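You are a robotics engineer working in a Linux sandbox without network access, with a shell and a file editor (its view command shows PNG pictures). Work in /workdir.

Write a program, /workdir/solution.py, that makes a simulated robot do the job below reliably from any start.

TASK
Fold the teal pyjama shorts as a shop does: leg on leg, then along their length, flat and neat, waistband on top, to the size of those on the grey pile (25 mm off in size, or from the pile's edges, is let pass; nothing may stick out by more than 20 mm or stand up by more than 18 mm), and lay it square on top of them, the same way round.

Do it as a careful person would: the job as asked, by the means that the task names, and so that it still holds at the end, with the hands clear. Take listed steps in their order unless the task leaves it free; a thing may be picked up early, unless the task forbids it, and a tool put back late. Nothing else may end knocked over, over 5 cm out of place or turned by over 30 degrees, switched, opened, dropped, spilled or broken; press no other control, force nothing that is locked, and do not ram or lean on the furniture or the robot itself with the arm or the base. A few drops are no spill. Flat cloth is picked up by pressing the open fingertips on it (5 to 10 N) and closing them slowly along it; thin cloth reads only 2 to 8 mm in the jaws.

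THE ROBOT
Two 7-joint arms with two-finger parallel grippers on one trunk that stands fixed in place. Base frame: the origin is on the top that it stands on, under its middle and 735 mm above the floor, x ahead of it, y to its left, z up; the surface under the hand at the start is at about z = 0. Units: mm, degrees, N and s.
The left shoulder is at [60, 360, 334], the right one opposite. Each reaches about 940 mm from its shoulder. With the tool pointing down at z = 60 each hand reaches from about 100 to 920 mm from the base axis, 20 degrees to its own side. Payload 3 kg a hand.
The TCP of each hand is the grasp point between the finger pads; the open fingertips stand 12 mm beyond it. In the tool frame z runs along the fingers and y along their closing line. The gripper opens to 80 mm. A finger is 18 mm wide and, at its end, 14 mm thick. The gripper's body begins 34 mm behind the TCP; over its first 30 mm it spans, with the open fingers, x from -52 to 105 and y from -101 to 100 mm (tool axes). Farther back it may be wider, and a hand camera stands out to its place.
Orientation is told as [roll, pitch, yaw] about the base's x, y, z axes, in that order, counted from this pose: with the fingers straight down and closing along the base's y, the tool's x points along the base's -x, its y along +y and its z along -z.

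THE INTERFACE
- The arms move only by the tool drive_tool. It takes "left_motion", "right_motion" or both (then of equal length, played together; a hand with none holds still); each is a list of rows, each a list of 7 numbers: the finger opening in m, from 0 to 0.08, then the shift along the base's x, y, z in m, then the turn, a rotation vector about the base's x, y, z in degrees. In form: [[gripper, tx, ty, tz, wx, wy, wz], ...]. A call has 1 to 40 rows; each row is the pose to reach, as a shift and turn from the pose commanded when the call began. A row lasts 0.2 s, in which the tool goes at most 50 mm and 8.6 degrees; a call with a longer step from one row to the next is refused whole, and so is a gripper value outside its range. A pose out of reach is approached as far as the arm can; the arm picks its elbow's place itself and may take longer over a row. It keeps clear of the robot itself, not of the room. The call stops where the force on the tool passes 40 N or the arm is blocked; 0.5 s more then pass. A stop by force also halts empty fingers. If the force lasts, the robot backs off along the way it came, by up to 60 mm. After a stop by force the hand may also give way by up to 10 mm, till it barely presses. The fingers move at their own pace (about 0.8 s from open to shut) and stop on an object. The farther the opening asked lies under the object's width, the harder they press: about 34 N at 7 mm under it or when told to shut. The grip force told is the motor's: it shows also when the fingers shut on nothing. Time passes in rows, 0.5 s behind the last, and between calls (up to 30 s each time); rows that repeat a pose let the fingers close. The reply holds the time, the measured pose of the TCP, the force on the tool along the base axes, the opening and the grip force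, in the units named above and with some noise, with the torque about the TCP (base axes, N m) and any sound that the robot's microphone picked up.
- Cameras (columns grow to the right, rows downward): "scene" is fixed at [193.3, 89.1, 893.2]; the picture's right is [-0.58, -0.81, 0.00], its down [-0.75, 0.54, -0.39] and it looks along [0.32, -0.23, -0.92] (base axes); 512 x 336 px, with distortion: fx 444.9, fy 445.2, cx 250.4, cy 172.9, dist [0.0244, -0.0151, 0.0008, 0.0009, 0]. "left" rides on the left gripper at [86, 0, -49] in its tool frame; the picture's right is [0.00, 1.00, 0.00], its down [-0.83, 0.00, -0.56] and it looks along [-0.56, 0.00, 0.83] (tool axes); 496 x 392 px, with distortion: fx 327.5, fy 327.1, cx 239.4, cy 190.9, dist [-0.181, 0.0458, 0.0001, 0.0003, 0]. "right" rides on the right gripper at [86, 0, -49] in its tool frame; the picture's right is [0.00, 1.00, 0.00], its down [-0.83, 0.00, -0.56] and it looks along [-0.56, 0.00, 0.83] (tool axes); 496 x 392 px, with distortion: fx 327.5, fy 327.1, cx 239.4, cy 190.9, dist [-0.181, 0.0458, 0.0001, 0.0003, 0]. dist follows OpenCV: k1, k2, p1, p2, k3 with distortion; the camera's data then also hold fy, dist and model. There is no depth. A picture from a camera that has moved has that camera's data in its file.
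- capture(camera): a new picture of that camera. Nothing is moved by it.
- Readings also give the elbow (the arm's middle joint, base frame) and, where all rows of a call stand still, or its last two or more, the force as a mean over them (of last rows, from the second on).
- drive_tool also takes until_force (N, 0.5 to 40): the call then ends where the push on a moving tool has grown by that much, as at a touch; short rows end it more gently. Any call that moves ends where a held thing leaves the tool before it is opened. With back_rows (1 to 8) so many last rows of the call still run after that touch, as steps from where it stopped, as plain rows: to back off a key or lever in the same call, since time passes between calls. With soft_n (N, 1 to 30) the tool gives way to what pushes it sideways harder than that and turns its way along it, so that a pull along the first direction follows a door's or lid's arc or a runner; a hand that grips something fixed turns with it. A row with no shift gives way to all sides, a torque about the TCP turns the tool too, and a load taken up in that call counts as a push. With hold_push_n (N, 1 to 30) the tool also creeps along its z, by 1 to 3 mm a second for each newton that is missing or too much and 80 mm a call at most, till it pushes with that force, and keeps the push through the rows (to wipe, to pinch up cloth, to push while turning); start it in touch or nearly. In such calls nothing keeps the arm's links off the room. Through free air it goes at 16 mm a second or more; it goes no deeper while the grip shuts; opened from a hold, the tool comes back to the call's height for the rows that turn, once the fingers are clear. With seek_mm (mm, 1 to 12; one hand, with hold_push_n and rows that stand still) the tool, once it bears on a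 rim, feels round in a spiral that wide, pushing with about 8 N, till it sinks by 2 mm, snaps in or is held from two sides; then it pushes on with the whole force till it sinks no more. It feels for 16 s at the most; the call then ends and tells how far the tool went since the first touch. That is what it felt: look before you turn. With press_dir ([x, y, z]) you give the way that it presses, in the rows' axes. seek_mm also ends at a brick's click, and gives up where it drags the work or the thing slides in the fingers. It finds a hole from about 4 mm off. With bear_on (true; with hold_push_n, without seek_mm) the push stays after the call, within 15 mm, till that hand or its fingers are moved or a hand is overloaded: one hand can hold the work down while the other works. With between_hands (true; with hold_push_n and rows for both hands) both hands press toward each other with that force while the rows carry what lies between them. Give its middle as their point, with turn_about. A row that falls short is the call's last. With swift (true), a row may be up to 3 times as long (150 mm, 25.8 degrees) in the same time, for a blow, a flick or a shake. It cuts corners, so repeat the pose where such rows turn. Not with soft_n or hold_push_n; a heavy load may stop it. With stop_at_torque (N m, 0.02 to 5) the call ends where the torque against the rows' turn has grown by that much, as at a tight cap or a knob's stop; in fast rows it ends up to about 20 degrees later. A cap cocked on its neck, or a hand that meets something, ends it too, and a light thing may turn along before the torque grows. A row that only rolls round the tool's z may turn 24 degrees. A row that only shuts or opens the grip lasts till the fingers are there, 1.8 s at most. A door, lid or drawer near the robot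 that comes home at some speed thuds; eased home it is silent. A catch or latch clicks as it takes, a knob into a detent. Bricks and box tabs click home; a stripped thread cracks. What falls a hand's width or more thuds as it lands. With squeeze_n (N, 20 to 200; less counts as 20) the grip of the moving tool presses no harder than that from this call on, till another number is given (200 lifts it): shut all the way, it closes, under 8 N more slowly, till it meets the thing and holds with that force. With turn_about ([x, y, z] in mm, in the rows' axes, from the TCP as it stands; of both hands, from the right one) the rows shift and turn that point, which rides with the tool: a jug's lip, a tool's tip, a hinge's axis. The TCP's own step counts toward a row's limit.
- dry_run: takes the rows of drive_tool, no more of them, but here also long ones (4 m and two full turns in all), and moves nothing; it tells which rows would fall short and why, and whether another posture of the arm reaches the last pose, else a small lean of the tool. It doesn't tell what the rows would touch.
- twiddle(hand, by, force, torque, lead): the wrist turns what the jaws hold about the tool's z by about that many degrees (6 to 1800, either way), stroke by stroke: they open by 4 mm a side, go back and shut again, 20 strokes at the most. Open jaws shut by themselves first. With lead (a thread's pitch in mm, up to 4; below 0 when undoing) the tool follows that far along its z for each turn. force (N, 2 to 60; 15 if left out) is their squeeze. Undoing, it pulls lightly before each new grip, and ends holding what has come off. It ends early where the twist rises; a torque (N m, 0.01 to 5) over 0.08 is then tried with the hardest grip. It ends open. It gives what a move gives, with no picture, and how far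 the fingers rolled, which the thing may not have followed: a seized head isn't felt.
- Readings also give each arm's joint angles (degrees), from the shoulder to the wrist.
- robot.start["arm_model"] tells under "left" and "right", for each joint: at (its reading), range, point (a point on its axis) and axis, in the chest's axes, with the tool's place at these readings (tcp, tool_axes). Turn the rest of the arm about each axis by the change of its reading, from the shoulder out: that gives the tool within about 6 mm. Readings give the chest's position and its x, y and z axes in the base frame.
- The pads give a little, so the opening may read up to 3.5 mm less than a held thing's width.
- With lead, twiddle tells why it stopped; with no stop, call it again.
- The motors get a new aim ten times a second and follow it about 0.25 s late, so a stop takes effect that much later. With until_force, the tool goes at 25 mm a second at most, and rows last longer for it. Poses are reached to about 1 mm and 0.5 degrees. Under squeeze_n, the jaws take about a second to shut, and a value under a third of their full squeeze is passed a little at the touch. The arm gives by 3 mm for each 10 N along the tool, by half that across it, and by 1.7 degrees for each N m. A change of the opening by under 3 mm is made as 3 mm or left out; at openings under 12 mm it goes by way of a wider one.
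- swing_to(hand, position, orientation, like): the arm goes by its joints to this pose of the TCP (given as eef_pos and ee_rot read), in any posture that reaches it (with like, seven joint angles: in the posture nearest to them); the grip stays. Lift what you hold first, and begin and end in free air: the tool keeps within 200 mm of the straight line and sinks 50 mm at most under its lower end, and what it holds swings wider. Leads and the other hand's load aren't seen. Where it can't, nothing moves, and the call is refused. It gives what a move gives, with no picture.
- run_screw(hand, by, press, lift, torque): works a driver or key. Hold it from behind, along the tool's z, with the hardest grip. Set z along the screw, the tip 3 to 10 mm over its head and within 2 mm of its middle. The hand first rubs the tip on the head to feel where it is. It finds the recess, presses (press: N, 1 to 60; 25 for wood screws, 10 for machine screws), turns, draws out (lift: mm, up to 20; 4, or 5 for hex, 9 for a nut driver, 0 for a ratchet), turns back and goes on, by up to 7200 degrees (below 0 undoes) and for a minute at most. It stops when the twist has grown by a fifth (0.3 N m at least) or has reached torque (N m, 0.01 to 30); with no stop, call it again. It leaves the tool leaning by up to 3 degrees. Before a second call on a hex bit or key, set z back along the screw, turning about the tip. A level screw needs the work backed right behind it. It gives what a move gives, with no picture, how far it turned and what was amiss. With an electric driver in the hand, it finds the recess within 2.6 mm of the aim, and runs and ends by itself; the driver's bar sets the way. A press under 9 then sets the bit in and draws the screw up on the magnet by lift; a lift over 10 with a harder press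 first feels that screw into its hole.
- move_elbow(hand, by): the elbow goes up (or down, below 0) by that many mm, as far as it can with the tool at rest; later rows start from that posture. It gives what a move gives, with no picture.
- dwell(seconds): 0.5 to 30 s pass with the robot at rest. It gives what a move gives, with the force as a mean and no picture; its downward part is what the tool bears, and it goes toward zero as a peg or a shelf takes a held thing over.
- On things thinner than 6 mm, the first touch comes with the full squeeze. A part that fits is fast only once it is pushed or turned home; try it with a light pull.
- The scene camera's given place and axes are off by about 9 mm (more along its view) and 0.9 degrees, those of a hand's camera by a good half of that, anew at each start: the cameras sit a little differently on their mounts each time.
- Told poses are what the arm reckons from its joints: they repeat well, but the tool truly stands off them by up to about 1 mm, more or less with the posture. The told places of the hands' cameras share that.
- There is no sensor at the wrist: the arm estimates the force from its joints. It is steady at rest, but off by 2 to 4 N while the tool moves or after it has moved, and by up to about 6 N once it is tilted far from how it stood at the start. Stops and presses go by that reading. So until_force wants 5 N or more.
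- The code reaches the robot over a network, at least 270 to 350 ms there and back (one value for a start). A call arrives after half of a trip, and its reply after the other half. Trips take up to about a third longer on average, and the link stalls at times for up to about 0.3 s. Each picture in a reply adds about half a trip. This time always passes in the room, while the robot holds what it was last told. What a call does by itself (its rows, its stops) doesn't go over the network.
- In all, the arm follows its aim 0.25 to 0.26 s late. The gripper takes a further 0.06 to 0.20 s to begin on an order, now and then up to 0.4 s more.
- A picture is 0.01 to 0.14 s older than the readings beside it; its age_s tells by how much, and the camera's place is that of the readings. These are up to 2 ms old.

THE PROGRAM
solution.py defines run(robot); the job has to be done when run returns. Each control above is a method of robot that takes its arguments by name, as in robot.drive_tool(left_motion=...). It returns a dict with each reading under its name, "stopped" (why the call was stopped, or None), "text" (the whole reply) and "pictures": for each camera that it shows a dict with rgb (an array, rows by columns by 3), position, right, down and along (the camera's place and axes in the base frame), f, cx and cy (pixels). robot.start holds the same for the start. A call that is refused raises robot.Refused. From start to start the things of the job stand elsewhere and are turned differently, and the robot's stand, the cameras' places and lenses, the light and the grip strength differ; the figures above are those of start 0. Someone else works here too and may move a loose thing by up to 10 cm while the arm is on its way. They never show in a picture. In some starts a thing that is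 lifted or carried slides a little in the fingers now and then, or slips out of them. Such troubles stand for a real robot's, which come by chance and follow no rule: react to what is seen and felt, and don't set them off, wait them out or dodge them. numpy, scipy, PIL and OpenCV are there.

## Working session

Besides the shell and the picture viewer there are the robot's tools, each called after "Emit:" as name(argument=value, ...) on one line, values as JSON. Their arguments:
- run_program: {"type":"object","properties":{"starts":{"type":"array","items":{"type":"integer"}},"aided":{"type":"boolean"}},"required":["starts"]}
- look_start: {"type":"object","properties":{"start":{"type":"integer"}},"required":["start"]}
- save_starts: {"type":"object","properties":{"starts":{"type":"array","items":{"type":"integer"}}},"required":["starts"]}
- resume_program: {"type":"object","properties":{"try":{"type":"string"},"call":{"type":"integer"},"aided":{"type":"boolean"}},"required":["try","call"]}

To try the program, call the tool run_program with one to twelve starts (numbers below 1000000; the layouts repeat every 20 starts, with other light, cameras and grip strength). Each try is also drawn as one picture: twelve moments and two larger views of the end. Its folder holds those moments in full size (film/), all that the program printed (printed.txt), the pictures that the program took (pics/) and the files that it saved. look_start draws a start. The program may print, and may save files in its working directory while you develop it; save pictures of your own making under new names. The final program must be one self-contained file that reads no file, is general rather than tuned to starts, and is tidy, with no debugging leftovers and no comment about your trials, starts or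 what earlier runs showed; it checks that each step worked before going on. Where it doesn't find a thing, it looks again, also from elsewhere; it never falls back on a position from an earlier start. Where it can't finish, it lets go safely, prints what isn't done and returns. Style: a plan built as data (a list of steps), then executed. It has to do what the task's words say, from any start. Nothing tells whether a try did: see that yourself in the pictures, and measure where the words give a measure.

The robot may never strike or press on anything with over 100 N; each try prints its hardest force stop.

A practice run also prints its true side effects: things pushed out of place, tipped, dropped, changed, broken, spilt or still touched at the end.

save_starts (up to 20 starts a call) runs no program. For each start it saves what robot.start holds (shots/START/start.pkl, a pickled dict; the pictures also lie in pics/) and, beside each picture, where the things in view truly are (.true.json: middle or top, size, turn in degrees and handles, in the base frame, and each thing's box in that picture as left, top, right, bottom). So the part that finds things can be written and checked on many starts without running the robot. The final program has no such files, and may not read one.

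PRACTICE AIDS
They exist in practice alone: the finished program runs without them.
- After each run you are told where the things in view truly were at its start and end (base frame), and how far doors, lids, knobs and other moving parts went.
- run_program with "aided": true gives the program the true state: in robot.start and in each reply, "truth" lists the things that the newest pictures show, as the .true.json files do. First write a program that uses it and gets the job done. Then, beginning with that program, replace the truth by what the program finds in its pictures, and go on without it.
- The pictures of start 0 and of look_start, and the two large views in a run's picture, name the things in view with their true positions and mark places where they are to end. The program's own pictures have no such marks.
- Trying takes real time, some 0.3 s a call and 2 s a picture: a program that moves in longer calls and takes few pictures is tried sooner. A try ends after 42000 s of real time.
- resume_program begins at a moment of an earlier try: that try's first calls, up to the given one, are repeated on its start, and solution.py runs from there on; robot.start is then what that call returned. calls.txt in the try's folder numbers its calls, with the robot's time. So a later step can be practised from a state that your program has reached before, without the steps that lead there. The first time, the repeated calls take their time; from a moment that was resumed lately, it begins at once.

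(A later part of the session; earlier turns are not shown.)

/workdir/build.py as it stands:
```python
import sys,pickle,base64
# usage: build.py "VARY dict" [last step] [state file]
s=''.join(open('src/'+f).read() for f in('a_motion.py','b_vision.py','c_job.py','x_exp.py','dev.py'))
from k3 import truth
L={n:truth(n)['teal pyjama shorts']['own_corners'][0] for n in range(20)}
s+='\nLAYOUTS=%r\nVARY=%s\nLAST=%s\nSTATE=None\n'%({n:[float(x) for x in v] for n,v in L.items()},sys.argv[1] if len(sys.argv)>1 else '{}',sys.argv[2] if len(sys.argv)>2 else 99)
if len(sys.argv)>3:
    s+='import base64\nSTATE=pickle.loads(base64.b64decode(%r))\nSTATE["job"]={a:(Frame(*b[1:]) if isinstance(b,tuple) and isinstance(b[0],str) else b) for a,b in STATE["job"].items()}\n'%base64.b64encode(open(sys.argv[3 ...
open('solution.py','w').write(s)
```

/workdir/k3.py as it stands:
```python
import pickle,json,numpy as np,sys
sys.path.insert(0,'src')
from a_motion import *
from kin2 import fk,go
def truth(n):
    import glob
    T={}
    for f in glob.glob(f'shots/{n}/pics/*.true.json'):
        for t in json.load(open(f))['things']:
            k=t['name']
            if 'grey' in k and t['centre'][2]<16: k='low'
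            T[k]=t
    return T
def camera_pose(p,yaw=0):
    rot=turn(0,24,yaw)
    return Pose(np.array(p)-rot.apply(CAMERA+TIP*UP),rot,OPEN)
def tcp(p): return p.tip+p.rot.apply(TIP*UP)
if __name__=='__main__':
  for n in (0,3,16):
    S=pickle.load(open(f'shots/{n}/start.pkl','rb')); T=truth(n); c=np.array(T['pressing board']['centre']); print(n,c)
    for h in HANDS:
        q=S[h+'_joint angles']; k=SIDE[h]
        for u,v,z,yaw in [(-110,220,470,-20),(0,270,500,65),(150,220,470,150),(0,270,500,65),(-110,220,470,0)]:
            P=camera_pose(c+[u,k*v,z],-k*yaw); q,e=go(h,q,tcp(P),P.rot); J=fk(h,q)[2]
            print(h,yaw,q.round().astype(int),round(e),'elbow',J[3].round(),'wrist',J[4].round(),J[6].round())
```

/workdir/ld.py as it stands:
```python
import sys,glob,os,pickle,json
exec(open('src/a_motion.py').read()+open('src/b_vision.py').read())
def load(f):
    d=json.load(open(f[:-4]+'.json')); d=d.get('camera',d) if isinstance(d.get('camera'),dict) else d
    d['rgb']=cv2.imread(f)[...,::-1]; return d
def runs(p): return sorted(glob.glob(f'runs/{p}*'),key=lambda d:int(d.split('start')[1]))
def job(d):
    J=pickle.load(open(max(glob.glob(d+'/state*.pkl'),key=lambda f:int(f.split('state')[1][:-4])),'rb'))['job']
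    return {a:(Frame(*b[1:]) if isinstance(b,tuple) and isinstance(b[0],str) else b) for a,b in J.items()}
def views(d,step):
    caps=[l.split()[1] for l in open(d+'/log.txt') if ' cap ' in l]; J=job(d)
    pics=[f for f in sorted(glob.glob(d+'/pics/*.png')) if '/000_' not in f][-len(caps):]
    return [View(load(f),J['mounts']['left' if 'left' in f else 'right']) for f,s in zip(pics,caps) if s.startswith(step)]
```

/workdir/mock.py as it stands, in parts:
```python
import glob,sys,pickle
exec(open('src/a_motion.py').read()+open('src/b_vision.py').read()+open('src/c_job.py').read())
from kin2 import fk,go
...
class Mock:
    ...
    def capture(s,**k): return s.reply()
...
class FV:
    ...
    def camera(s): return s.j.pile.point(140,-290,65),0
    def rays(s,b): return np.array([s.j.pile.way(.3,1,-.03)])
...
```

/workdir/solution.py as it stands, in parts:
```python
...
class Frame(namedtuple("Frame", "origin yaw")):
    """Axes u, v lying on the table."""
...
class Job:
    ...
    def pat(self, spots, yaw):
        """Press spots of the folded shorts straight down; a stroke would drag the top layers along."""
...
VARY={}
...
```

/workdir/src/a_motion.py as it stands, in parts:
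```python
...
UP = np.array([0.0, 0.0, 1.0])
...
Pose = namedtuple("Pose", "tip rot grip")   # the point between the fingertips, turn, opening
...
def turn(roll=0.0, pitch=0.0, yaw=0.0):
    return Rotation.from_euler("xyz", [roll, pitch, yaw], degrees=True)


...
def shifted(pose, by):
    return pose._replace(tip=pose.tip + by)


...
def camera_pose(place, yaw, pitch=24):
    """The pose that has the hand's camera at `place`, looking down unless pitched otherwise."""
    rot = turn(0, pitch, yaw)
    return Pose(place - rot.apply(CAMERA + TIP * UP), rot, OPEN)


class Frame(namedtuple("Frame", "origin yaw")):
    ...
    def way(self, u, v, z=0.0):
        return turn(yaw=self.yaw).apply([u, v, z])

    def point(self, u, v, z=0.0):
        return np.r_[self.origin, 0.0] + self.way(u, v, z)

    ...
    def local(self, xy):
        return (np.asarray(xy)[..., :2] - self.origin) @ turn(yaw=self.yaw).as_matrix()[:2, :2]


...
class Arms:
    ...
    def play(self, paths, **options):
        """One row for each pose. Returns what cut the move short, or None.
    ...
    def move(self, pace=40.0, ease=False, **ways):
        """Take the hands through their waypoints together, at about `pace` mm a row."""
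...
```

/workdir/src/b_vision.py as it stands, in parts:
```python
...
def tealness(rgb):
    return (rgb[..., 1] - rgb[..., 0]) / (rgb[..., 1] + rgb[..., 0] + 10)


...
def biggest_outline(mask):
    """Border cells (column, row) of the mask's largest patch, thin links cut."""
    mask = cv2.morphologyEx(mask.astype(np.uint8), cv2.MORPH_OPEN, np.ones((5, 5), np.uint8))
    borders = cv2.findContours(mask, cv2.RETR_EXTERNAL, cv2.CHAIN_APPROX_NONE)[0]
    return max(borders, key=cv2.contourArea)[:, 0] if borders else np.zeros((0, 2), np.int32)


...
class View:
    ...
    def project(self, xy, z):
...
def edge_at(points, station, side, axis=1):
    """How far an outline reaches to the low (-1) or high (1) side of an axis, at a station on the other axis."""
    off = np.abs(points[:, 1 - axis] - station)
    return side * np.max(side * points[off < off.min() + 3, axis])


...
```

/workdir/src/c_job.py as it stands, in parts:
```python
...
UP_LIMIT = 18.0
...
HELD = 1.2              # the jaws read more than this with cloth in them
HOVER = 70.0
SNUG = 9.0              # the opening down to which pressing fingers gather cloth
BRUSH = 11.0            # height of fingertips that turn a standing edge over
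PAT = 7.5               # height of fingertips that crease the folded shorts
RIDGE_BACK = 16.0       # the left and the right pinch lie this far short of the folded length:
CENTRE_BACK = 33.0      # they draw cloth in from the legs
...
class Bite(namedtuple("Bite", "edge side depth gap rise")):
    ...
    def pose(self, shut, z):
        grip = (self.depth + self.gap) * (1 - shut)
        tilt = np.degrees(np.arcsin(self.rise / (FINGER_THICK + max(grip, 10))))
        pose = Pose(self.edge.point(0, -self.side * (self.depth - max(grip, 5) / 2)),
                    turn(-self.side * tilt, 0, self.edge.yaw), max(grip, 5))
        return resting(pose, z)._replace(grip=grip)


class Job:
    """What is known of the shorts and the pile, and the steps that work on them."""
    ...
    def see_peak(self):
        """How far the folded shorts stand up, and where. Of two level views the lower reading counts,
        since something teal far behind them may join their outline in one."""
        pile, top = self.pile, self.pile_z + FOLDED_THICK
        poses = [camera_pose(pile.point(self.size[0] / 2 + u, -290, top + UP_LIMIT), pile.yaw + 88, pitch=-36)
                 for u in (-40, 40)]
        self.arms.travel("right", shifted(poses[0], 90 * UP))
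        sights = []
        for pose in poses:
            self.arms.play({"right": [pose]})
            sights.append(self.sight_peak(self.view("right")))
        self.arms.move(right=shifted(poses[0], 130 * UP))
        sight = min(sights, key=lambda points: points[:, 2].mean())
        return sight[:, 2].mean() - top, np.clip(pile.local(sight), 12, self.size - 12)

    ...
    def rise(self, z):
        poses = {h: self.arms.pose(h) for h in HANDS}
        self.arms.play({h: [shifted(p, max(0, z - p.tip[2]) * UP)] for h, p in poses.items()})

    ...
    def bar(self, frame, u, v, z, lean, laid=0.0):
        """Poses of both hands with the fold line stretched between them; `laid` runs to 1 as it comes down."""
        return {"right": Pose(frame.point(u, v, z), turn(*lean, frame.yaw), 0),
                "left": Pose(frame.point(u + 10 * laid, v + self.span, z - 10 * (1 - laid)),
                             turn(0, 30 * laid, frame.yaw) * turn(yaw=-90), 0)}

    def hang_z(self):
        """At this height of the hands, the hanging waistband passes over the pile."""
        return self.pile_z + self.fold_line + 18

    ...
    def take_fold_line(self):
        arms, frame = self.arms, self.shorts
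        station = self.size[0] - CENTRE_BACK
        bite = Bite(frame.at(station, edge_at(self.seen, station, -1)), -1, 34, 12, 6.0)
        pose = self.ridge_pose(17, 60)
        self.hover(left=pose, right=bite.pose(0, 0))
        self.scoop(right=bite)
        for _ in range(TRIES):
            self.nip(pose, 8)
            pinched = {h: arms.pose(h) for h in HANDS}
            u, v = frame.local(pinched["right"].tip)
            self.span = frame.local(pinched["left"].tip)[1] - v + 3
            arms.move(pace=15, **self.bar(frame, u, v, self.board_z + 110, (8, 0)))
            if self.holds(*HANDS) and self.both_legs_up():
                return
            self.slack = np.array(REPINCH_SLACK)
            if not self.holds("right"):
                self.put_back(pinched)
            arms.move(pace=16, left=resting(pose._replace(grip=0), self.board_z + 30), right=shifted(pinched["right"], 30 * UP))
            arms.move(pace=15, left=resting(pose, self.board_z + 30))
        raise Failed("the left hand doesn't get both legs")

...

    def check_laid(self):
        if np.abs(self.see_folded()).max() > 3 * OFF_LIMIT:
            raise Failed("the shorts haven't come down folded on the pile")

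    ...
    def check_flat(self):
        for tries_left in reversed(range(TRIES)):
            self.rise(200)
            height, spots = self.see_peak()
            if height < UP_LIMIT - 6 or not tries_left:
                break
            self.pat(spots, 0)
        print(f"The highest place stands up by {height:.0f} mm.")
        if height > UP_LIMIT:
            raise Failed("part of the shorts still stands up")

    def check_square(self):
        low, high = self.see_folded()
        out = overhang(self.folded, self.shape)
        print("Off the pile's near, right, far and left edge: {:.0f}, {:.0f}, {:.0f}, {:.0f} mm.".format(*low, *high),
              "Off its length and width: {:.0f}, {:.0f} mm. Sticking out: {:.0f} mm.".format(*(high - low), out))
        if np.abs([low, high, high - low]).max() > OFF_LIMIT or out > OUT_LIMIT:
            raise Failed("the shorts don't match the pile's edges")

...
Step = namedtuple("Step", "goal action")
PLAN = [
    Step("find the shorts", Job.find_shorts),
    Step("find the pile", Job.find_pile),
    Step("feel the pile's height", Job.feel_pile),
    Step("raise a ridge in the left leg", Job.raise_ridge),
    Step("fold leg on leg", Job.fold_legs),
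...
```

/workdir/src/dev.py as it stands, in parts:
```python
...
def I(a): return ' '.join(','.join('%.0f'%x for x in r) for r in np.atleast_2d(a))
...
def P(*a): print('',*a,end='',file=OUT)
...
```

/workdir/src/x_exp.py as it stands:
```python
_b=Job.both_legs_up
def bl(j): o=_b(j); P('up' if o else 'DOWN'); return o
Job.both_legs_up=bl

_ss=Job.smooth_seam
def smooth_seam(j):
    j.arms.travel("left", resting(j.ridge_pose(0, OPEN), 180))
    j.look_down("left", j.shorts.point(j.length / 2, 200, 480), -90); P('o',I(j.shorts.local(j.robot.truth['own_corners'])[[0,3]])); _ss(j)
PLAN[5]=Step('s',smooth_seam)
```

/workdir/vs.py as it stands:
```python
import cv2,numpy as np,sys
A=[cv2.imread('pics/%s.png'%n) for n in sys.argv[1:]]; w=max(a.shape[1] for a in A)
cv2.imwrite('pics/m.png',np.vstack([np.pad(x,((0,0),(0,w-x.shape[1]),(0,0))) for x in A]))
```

View /workdir/pics/m.png

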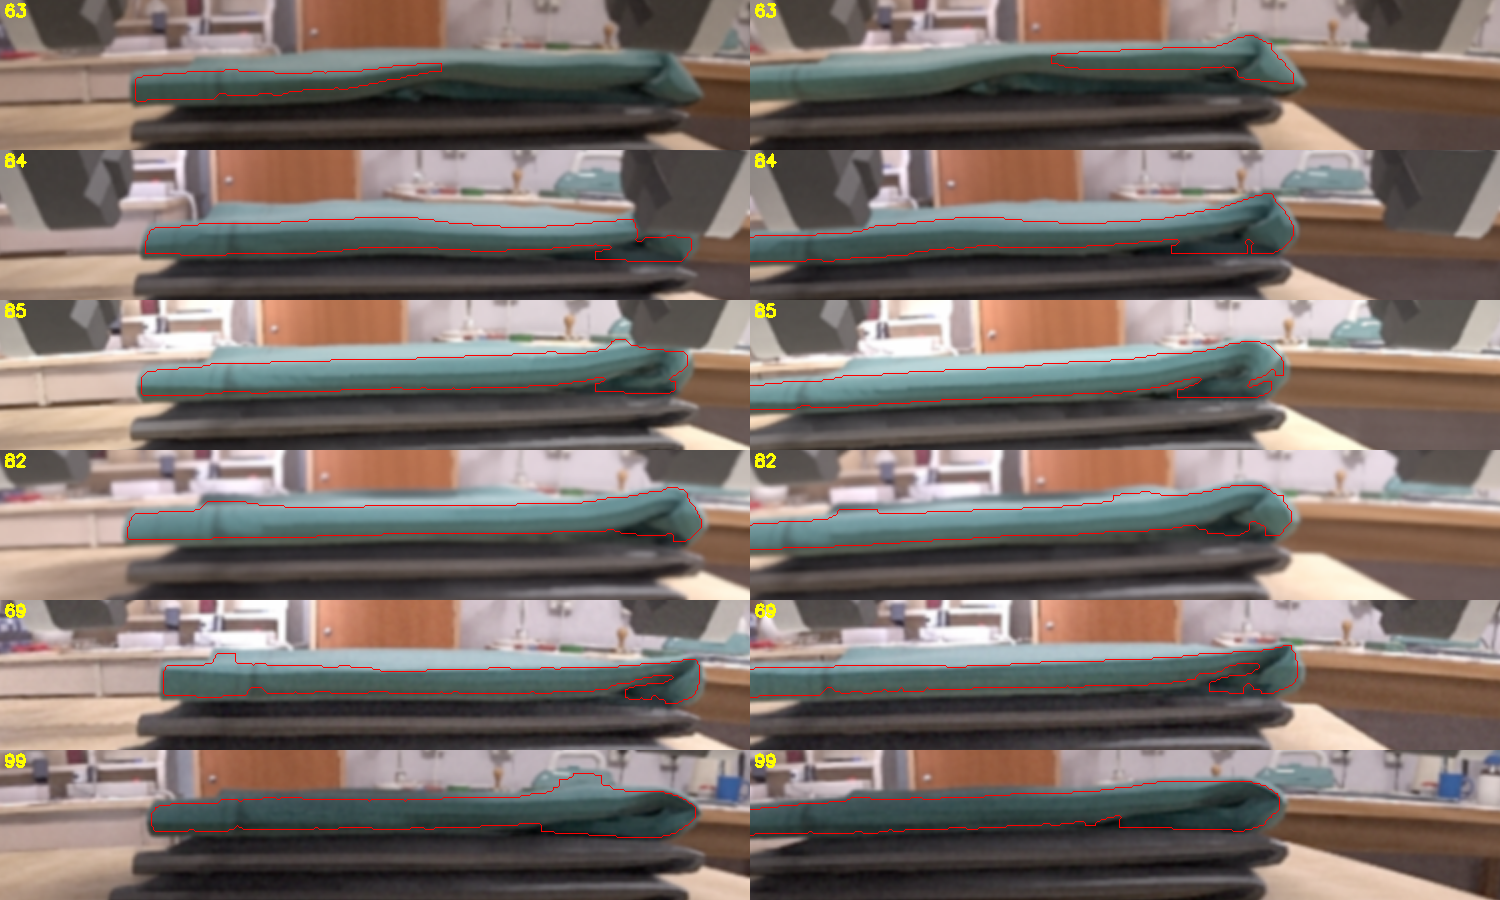

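```bash
cd /workdir && cat > pk.py <<'E'
exec(open('ld.py').read())
for d in sum((runs(p) for p in sys.argv[1].split(',')),[]):
    vs=views(d,'check_flat')[-2:]
    if not vs: continue
    J=job(d); P=J['pile']; top=[l.split()[-1] for l in open(d+'/log.txt') if 'check_flat cap' in l][-1]; o=[]
    for th in (.1,.06,.04,.025):
        hs=[]
        for v in vs:
            b=biggest_outline(tealness(v.rgb)>th); place,r=v.camera()[0],v.rays(b); r/=(r@P.way(0,1))[:,None]
            p=place+(30-P.local(place)[1])*r[np.argmax(r[:,2])]; hs.append('%.0f@%.0f'%(p[2],P.local(p)[0]))
        o.append(' '.join(hs))
    print(d[5:],top,' | '.join(o))
E
python3 pk.py 048,049; tail -2 runs/049_start84/calls.txt | cut -c1-100; tail -1 runs/049_start63/calls.txt | cut -c1-100
cp src/x_exp.py src/x_base.py; cat >> src/x_exp.py <<'E'
def top(j,tag):
    j.arms.move(left=camera_pose(j.pile.point(j.size[0]-30,30,260),-90)); j.robot.capture(camera='left'); t=j.robot.truth
    print(tag,t['top_z'],I(j.pile.local(t['own_corners'])),I(j.pile.local(t['neck'])))
def exp(j):
    f=j.folded; far=edge_at(f,35,1,axis=0); side=edge_at(f,far-45,-1); top(j,'start')
    def go(pts,yaw,grip=0,pace=10):
        ps=[Pose(j.pile.point(far+u,side+v,j.pile_z+z),turn(yaw=j.pile.yaw+yaw),grip) for u,v,z in pts]
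        j.arms.move(left=shifted(ps[0],40*UP))
        try: j.arms.move(pace=pace,left=ps)
        except Failed as e: print(str(e)[:90])
        print(j.arms.now['left_contact_force'],end=' ')
        j.arms.move(left=shifted(j.arms.pose('left'),50*UP)); top(j,str(pts))
    for pts,yaw in TREAT: go(pts,yaw)
PLAN.append(Step('e',exp))
E
python3 build.py "{'all':dict(TREAT=[([(-12,45,z),(-12,-18,z)],-90) for z in (20,15,12,9)])}" 99 runs/049_start84/state15.pkl
```

```text
048_start80 54.0 56@185 58@219 | 57@187 59@225 | 58@186 60@222 | 63@204 60@224
048_start81 55.0 55@260 54@261 | 56@262 67@283 | 56@258 68@280 | 69@210 69@279
048_start83 54.0 50@36 51@273 | 58@192 58@225 | 59@187 58@231 | 59@192 59@229
048_start86 63.0 57@249 61@263 | 58@248 62@261 | 62@173 62@262 | 62@173 62@237
048_start88 57.0 57@268 56@268 | 62@167 61@233 | 62@169 61@234 | 62@170 61@234
048_start90 54.0 58@229 55@207 | 59@229 55@143 | 59@230 56@145 | 72@305 56@143
048_start91 54.0 51@219 53@256 | 58@96 59@134 | 58@161 59@132 | 59@100 59@131
048_start92 52.0 55@204 55@237 | 58@189 59@230 | 59@202 60@223 | 64@208 60@231
048_start94 56.0 58@267 58@264 | 60@183 61@249 | 70@233 61@247 | 70@233 62@249
048_start96 55.0 52@256 52@253 | 55@168 55@195 | 55@172 55@233 | 56@167 56@196
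048_start98 56.0 56@258 57@269 | 69@275 60@204 | 70@280 60@207 | 70@274 60@209
049_start63 63.0 51@148 62@259 | 60@255 62@260 | 60@259 62@261 | 61@254 63@259
049_start68 57.0 54@230 56@236 | 57@37 58@182 | 58@179 59@181 | 59@173 60@208
049_start69 60.0 56@278 57@275 | 65@278 60@276 | 70@305 60@276 | 70@305 60@278
049_start76 58.0 56@272 57@268 | 57@272 58@269 | 57@270 67@291 | 57@270 68@288
049_start82 62.0 63@262 61@260 | 65@267 62@258 | 65@273 62@259 | 66@267 63@255
049_start84 63.0 55@242 63@263 | 58@124 64@265 | 59@120 65@266 | 59@122 65@266
049_start85 62.0 60@238 61@261 | 66@237 62@261 | 69@239 62@262 | 70@239 63@259
049_start87 56.0 54@207 55@232 | 62@185 62@213 | 67@184 62@217 | 67@185 62@219
049_start93 53.0 53@231 53@234 | 57@175 56@236 | 57@160 57@235 | 58@173 57@135
049_start95 56.0 56@250 55@252 | 68@269 56@262 | 69@263 56@263 | 70@262 57@263
049_start97 59.0 60@267 58@265 | 61@266 59@265 | 61@270 60@264 | 61@270 60@264
049_start99 59.0 67@219 60@257 | 69@212 68@282 | 69@213 68@284 | 69@212 69@282
185 324.8 s drive_tool
186 325.1 s capture
190 332.0 s capture
```

Emit:
resume_program(try="049_start84", call=186, aided=true)

```text
start 84: the program ran to its end; ended at 364 s after 22 calls; force stops 0; side effects: none; picture: runs/050_start84/film.png
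truly, at the start (base frame, mm): teal pyjama shorts middle [428.0, -50.0, 10.0], its own corners (two of the hem, then the upper outer ends) [[658.0, -372.0, 13.0], [673.0, 262.0, 13.0], [191.0, 154.0, 14.0], [182.0, -239.0, 18.0]], the middle of its top edge [186.0, -44.0, 9.0], 100% lying open; pressing board middle [426.0, -50.0, 4.0], turned 89.0 degrees; folded grey shorts middle [517.0, 492.0, 24.0], turned 89.0 degrees; folded grey shorts middle [526.0, 491.0, 8.0], turned 86.0 degrees
truly, at the end (base frame, mm): teal pyjama shorts middle [533.0, 469.0, 41.0], its own corners (two of the hem, then the upper outer ends) [[463.0, 618.0, 34.0], [471.0, 653.0, 32.0], [384.0, 539.0, 35.0], [398.0, 524.0, 51.0]], the middle of its top edge [379.0, 340.0, 34.0], 32% lying open; folded grey shorts middle [517.0, 492.0, 24.0], turned 89.0 degrees; folded grey shorts middle [526.0, 491.0, 8.0], turned 86.0 degrees; pressing board middle [426.0, -50.0, 4.0], turned 89.0 degrees
start 63.0 75,284 81,319 1,201 11,190 7,2
[-0.7, 0.6, -0.6] [(-12, 45, 20), (-12, -18, 20)] 59.0 75,284 81,319 1,201 11,189 7,2
[0.0, 0.3, -0.3] [(-12, 45, 15), (-12, -18, 15)] 58.0 75,284 82,319 1,201 13,189 7,2
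[-0.1, 0.7, -0.6] [(-12, 45, 12), (-12, -18, 12)] 60.0 75,283 82,319 1,201 15,189 6,2
[-0.2, 1.5, 0.1] [(-12, 45, 9), (-12, -18, 9)] 58.0 78,283 85,318 2,201 17,187 5,2
```

```bash
cd /workdir; ls runs | tail -3; ls runs/050_start84/pics runs/049_start63/pics | grep -c png; python3 - <<'E'
import cv2,glob,numpy as np
fs=[f for f in sorted(glob.glob('runs/050_start84/pics/*left.png'))][-5:]
if fs: cv2.imwrite('pics/m.png',np.hstack([cv2.resize((255*(cv2.imread(f)[95:275,150:330][::-1,::-1]/255)**.8).astype('u1'),None,fx=1.6,fy=1.6) for f in fs]))
E
python3 build.py "{'all':dict(TREAT=[([(-45,40,17),(15,-15,17)],-45),([(-14,45,17),(-14,-18,17)],-90),([(-45,8,15),(15,8,15)],0),([(-12,10,20),(-12,10,6),(-12,10,6.1)],-90)])}" 99 runs/049_start63/state15.pkl
```

```text
049_start97
049_start99
050_start84
32
```

View /workdir/pics/m.png

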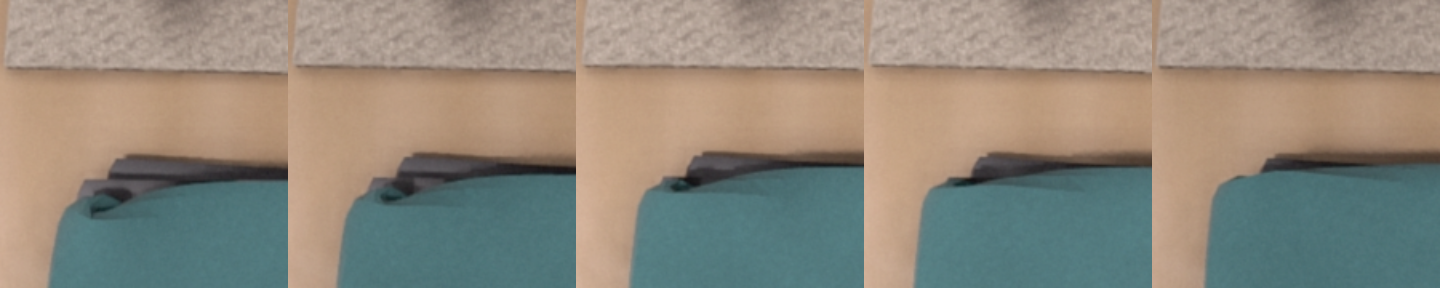

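Emit:
resume_program(try="049_start63", call=190, aided=true)

```text
start 63: the program ran to its end; ended at 374 s after 22 calls; force stops 0; side effects: none; picture: runs/051_start63/film.png
truly, at the start (base frame, mm): teal pyjama shorts middle [416.0, -34.0, 10.0], its own corners (two of the hem, then the upper outer ends) [[656.0, -350.0, 13.0], [652.0, 284.0, 13.0], [173.0, 163.0, 14.0], [176.0, -231.0, 18.0]], the middle of its top edge [174.0, -36.0, 9.0], 100% lying open; pressing board middle [414.0, -34.0, 4.0], turned 90.0 degrees; folded grey shorts middle [467.0, 507.0, 24.0], turned 98.0 degrees; folded grey shorts middle [473.0, 504.0, 8.0], turned 96.0 degrees
truly, at the end (base frame, mm): teal pyjama shorts middle [488.0, 485.0, 41.0], its own corners (two of the hem, then the upper outer ends) [[388.0, 608.0, 33.0], [376.0, 647.0, 27.0], [327.0, 525.0, 35.0], [342.0, 496.0, 55.0]], the middle of its top edge [367.0, 330.0, 34.0], 32% lying open; folded grey shorts middle [467.0, 507.0, 24.0], turned 98.0 degrees; folded grey shorts middle [473.0, 504.0, 8.0], turned 96.0 degrees; pressing board middle [414.0, -34.0, 4.0], turned 90.0 degrees
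start 63.0 73,270 66,310 -1,203 2,181 5,4
[-0.1, 0.7, -0.3] [(-45, 40, 17), (15, -15, 17)] 60.0 73,270 66,310 -0,200 9,171 10,1
[0.3, 0.9, 0.7] [(-14, 45, 17), (-14, -18, 17)] 61.0 73,270 66,310 -0,200 10,171 9,1
[-1.1, 1.1, -0.2] [(-45, 8, 15), (15, 8, 15)] 61.0 73,270 66,310 1,196 12,165 15,-3
[0.3, 0.4, 7.5] [(-12, 10, 20), (-12, 10, 6), (-12, 10, 6.1)] 62.0 73,270 66,310 1,196 12,165 15,-3
```

```bash
cd /workdir && cat > cn.py <<'E'
exec(open('ld.py').read())
rows=[[],[]]
for d in sum((runs(p) for p in sys.argv[1].split(',')),[]):
    J=job(d); F=J['pile']
    for r,st in zip(rows,('check_laid','check_square')):
        vs=views(d,st); sc=1.4
        U,V=np.meshgrid(np.arange(300,190,-1/sc),np.arange(72,-16,-1/sc),indexing='ij')
        if not vs: r.append(np.zeros(U.shape+(3,),'u1')); continue
        v=vs[-1]; top=[l.split()[-1] for l in open(d+'/log.txt') if st+' cap' in l][-1]
        m=cv2.remap(v.rgb[...,::-1].copy(),v.project(F.origin+U[...,None]*F.way(1,0)[:2]+V[...,None]*F.way(0,1)[:2],48).astype('f4'),None,cv2.INTER_CUBIC)
        m=np.clip((2.5*m-1.5*cv2.GaussianBlur(m,(0,0),2.5))*150/np.median(m[...,1]),0,255).astype('u1')
        r.append(cv2.putText(m,d.split('start')[1]+' '+top[:2],(4,14),0,.5,(255,0,0),1))
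cv2.imwrite('pics/m.png',np.vstack([np.hstack(r) for r in rows]))
E
python3 cn.py 049; cp pics/m.png pics/m1.png; python3 cn.py 048; python3 vs.py m1 m; grep -E 'lay|draw' runs/049_start63/log.txt | cut -c1-150 | head -6;  grep -m1 draw runs/049_start{84,82,85}/log.txt | cut -c1-50
```

```text
106 lay drive_tool t 203.8  | l 270 572 312.9 r -0 -0 -82 f 1 -1 -0 w 7.2 e 369 | r 298 331 318.9 r 38 -25 8 f -1 1 -2 w 3.8 e -180
107 lay dwell t 205.7  | l 270 572 312.4 r -0 -0 -82 f 1 -1 0 w 7.2 e 369 | r 298 330 319.0 r 38 -25 8 f -1 0 -2 w 3.8 e -180
108 lay drive_tool t 211.3  | l 554 609 63.1 r -30 -0 -82 f -2 -0 0 w 5.5 e 385 | r 566 366 62.2 r 38 -25 7 f -3 -0 1 w 3.8 e -108
109 draw_home drive_tool t 213.3  | l 554 609 63.2 r -29 -0 -82 f -2 -1 0 w 5.5 e 385 | r 567 355 65.8 r 38 -25 8 f -1 1 -1 w 35.8 e -115
110 draw_home drive_tool t 215.0  | l 554 609 63.2 r -29 -0 -82 f -2 -0 0 w 5.5 e 385 | r 574 302 104.3 r 38 -25 7 f -0 -0 1 w 35.8 e -151
111 draw_home drive_tool t 216.7  | l 573 634 58.1 r -30 -0 -82 f -2 -2 0 w 5.8 e 402 | r 574 303 104.5 r 38 -25 7 f -1 0 1 w 35.8 e -151
runs/049_start84/log.txt:105 draw_home drive_tool 
runs/049_start82/log.txt:111 draw_home drive_tool 
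runs/049_start85/log.txt:108 draw_home drive_tool 
```

View /workdir/pics/m.png

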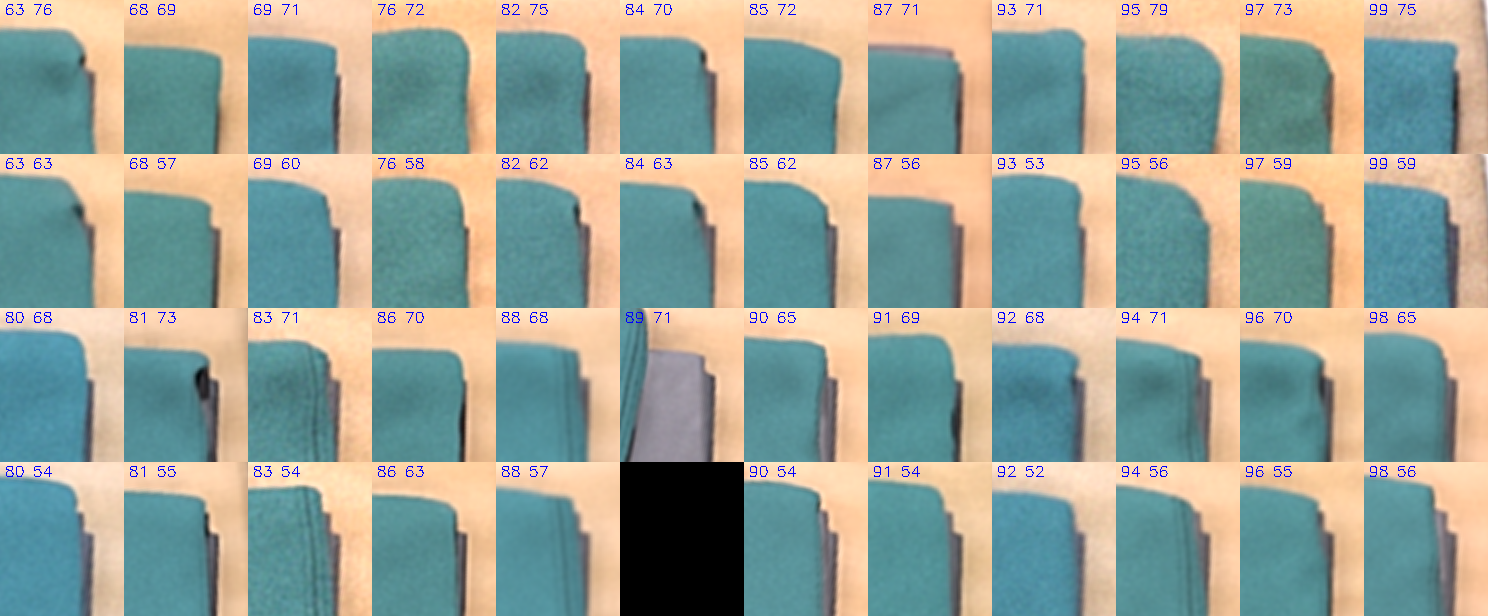

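```bash
cd /workdir && cat > buildr.py <<'E'
import sys,pickle,base64,subprocess
# usage: buildr.py VARY last k try,try -> resume build after step k
subprocess.run(['python3','build.py',sys.argv[1],sys.argv[2]]); S={}
for t in sys.argv[4].split(','):
    d='runs/'+t.replace('_','_start'); b=open(f'{d}/state{sys.argv[3]}.pkl','rb').read(); n=pickle.loads(b)['n']
    S[float([l.split()[1] for l in open(d+'/calls.txt') if l.split()[0]==str(n)][0])]=base64.b64encode(b); print(d[5:],n)
open('solution.py','a').write('''import base64
_run=run
def run(robot):
    global STATE
    S=%r
    STATE=pickle.loads(base64.b64decode(S[min(S,key=lambda t:abs(t-robot.start["clock"]))]))
    STATE["job"]={a:(Frame(*b[1:]) if isinstance(b,tuple) and isinstance(b[0],str) else b) for a,b in STATE["job"].items()}
    _run(robot)
'''%S)
E
cp src/x_base.py src/x_exp.py; cat >> src/x_exp.py <<'E'
def top(j,tag):
    j.arms.move(left=camera_pose(j.pile.point(j.size[0]-30,30,260),j.pile.yaw)); j.robot.capture(camera='left'); t=j.robot.truth
    print(tag,t['top_z'],I(j.pile.local(t['own_corners'])[3]),I(j.pile.local(t['neck'])),end='; ')
def pat_edges(self):
    folded = self.folded
    near, far = folded[:, 0].min(), folded[:, 0].max()
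    l,r=edge_at(folded, far - 35, 1),edge_at(folded, far - 70, -1)
    for inset,e in ((30,46),(14,38)):
        self.pat([(edge_at(folded, v, 1, axis=0) - inset, v) for v in np.linspace(l-30,r+e,8)], 0); top(self,inset)
    along = np.linspace(far - 44, edge_at(folded, r+30, -1, axis=0) + 32, 7)
    self.pat([(u, edge_at(folded, u, -1) + 10) for u in along], -90); top(self,'long')
    self.pat([(edge_at(folded, r+30, 1, axis=0) - 10,r+30)],0); top(self,'rim')
PLAN[13]=Step('e',pat_edges)
E
python3 buildr.py "{}" 13 12 049_85,049_82,049_69
```

```text
049_start85 116
049_start82 119
049_start69 115
```

Emit:
resume_program(try="049_start85", call=116, aided=true)

```text
start 85: the program ran to its end; ended at 300 s after 56 calls; force stops 0; side effects: none; picture: runs/052_start85/film.png
truly, at the start (base frame, mm): teal pyjama shorts middle [468.0, -31.0, 10.0], its own corners (two of the hem, then the upper outer ends) [[708.0, -347.0, 13.0], [704.0, 287.0, 13.0], [226.0, 166.0, 14.0], [228.0, -227.0, 18.0]], the middle of its top edge [226.0, -32.0, 9.0], 100% lying open; pressing board middle [466.0, -31.0, 4.0], turned 90.0 degrees; folded grey shorts middle [514.0, 519.0, 24.0], turned 94.0 degrees; folded grey shorts middle [521.0, 519.0, 8.0], turned 92.0 degrees
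truly, at the end (base frame, mm): teal pyjama shorts middle [527.0, 501.0, 41.0], its own corners (two of the hem, then the upper outer ends) [[442.0, 652.0, 33.0], [425.0, 664.0, 29.0], [378.0, 554.0, 34.0], [386.0, 554.0, 50.0]], the middle of its top edge [391.0, 358.0, 40.0], 31% lying open; folded grey shorts middle [514.0, 519.0, 24.0], turned 94.0 degrees; folded grey shorts middle [521.0, 519.0, 8.0], turned 92.0 degrees; pressing board middle [466.0, -31.0, 4.0], turned 90.0 degrees
30 65.0 34,213 13,22; 14 63.0 35,213 14,23; long 61.0 35,212 15,17; rim 59.0 35,212 15,17;
```

Emit:
resume_program(try="049_start82", call=119, aided=true)

```text
start 82: the program ran to its end; ended at 303 s after 56 calls; force stops 0; side effects: none; picture: runs/053_start82/film.png
truly, at the start (base frame, mm): teal pyjama shorts middle [444.0, -61.0, 10.0], its own corners (two of the hem, then the upper outer ends) [[706.0, -359.0, 13.0], [656.0, 274.0, 13.0], [188.0, 118.0, 14.0], [219.0, -274.0, 18.0]], the middle of its top edge [203.0, -80.0, 9.0], 100% lying open; pressing board middle [442.0, -61.0, 4.0], turned 94.0 degrees; folded grey shorts middle [494.0, 517.0, 24.0], turned 98.0 degrees; folded grey shorts middle [501.0, 514.0, 8.0], turned 95.0 degrees
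truly, at the end (base frame, mm): teal pyjama shorts middle [509.0, 496.0, 41.0], its own corners (two of the hem, then the upper outer ends) [[426.0, 623.0, 33.0], [406.0, 647.0, 26.0], [352.0, 538.0, 33.0], [357.0, 530.0, 50.0]], the middle of its top edge [382.0, 341.0, 37.0], 31% lying open; folded grey shorts middle [494.0, 517.0, 24.0], turned 98.0 degrees; folded grey shorts middle [501.0, 514.0, 8.0], turned 95.0 degrees; pressing board middle [442.0, -61.0, 4.0], turned 94.0 degrees
30 65.0 3,193 4,6; 14 65.0 4,194 4,7; long 62.0 3,192 4,1; rim 61.0 3,192 4,1;
```

```bash
cd /workdir && cp src/c_job.py src/c_job_049.py && python3 - <<'E'
s=open('src/c_job.py').read()
def rep(a,b):
    global s
    assert s.count(a)==1,a
    s=s.replace(a,b)
rep('RIDGE_BACK = 16.0 ','RIDGE_BACK = 11.0 ')
rep('frame.point(u + 10 * laid, v + self.span, z - 10 * (1 - laid))','frame.point(u + (15 - self.slack[0]) * laid, v + self.span, z - 5 * (1 - laid))')
rep('self.pile_z + self.fold_line + 18','self.pile_z + self.fold_line + 13')
rep('''pile.yaw + 88, pitch=-36)
                 for u in (-40, 40)]''','''pile.yaw + yaw, pitch=-36)
                 for u, yaw in ((25, 88), (80, 94))]''')
rep('''        sight = min(sights, key=lambda points: points[:, 2].mean())
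        return sight[:, 2].mean() - top,''','''        sight = min(sights, key=lambda points: points[:, 2].max())
        return sight[:, 2].max() - top,''')
rep('height < UP_LIMIT - 6','height < UP_LIMIT - 4')
rep('-1, 34, 12, 6.0)','-1, DEPTH, 12, 6.0)')
rep('HOVER = 70.0\n','HOVER = 70.0\nDEPTH=34\n')
open('src/c_job.py','w').write(s)
E
cat > src/x_exp.py <<'E'
_b=Job.both_legs_up
def bl(j): o=_b(j); P('up' if o else 'DOWN'); return o
Job.both_legs_up=bl
CREASE=0
_ss=Job.smooth_seam
def smooth_seam(j):
    _ss(j)
    if CREASE:
        for v in (22,4):
          for u in (255,230,180):
            path=[Pose(j.shorts.point(u,v,j.board_z+z),turn(yaw=j.shorts.yaw+90),36) for z in (40,40,16,9,6,5,5,40)]
            if j.arms.play({'right':path}): j.arms.play({'right':path[-1:]})
        j.rise(120)
PLAN[5]=Step('s',smooth_seam)
E
python3 build.py "{**{k:dict(CREASE=1) for k in (3,4,5,9,17,19)},**{k:dict(DEPTH=26) for k in (2,6,7,8,13,16)}}" && python3 mock.py "[3]" | tail -11
```

```text
smooth_seam     | l err 0 ey 356 lim j4 16 j6 7 | r err 0 ey 340 lim j4 34 j6 5
check_half      | l err 0 ey 344 lim j4 41 j6 33 | r err 0 ey 377 lim j4 47 j6 36
find_pile       | l err 0 ey 378 lim j4 47 j6 82
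take_fold_line  | l err 0 ey 381 lim j4 14 j6 7 | r err 0 ey 371 lim j4 32 j6 3
lift            | l err 0 ey 394 lim j4 14 j6 24 | r err 0 ey 353 lim j4 31 j6 24
lay             | l err 0 ey 417 lim j4 10 j6 51 | r err 0 ey 352 lim j2 20 j6 -1
draw_home       | l err 0 ey 421 lim j2 42 j6 71 | r err 0 ey 291 lim j2 21 j6 3
check_laid      | l err 0 ey 401 lim j2 58 j6 95
pat_edges       | l err 0 ey 415 lim j4 4 j6 6
check_flat      | l err 0 ey 456 lim j4 8 j6 28 | r err 0 ey 291 lim j2 41 j6 15
check_square    | l err 0 ey 451 lim j4 15 j6 54
```

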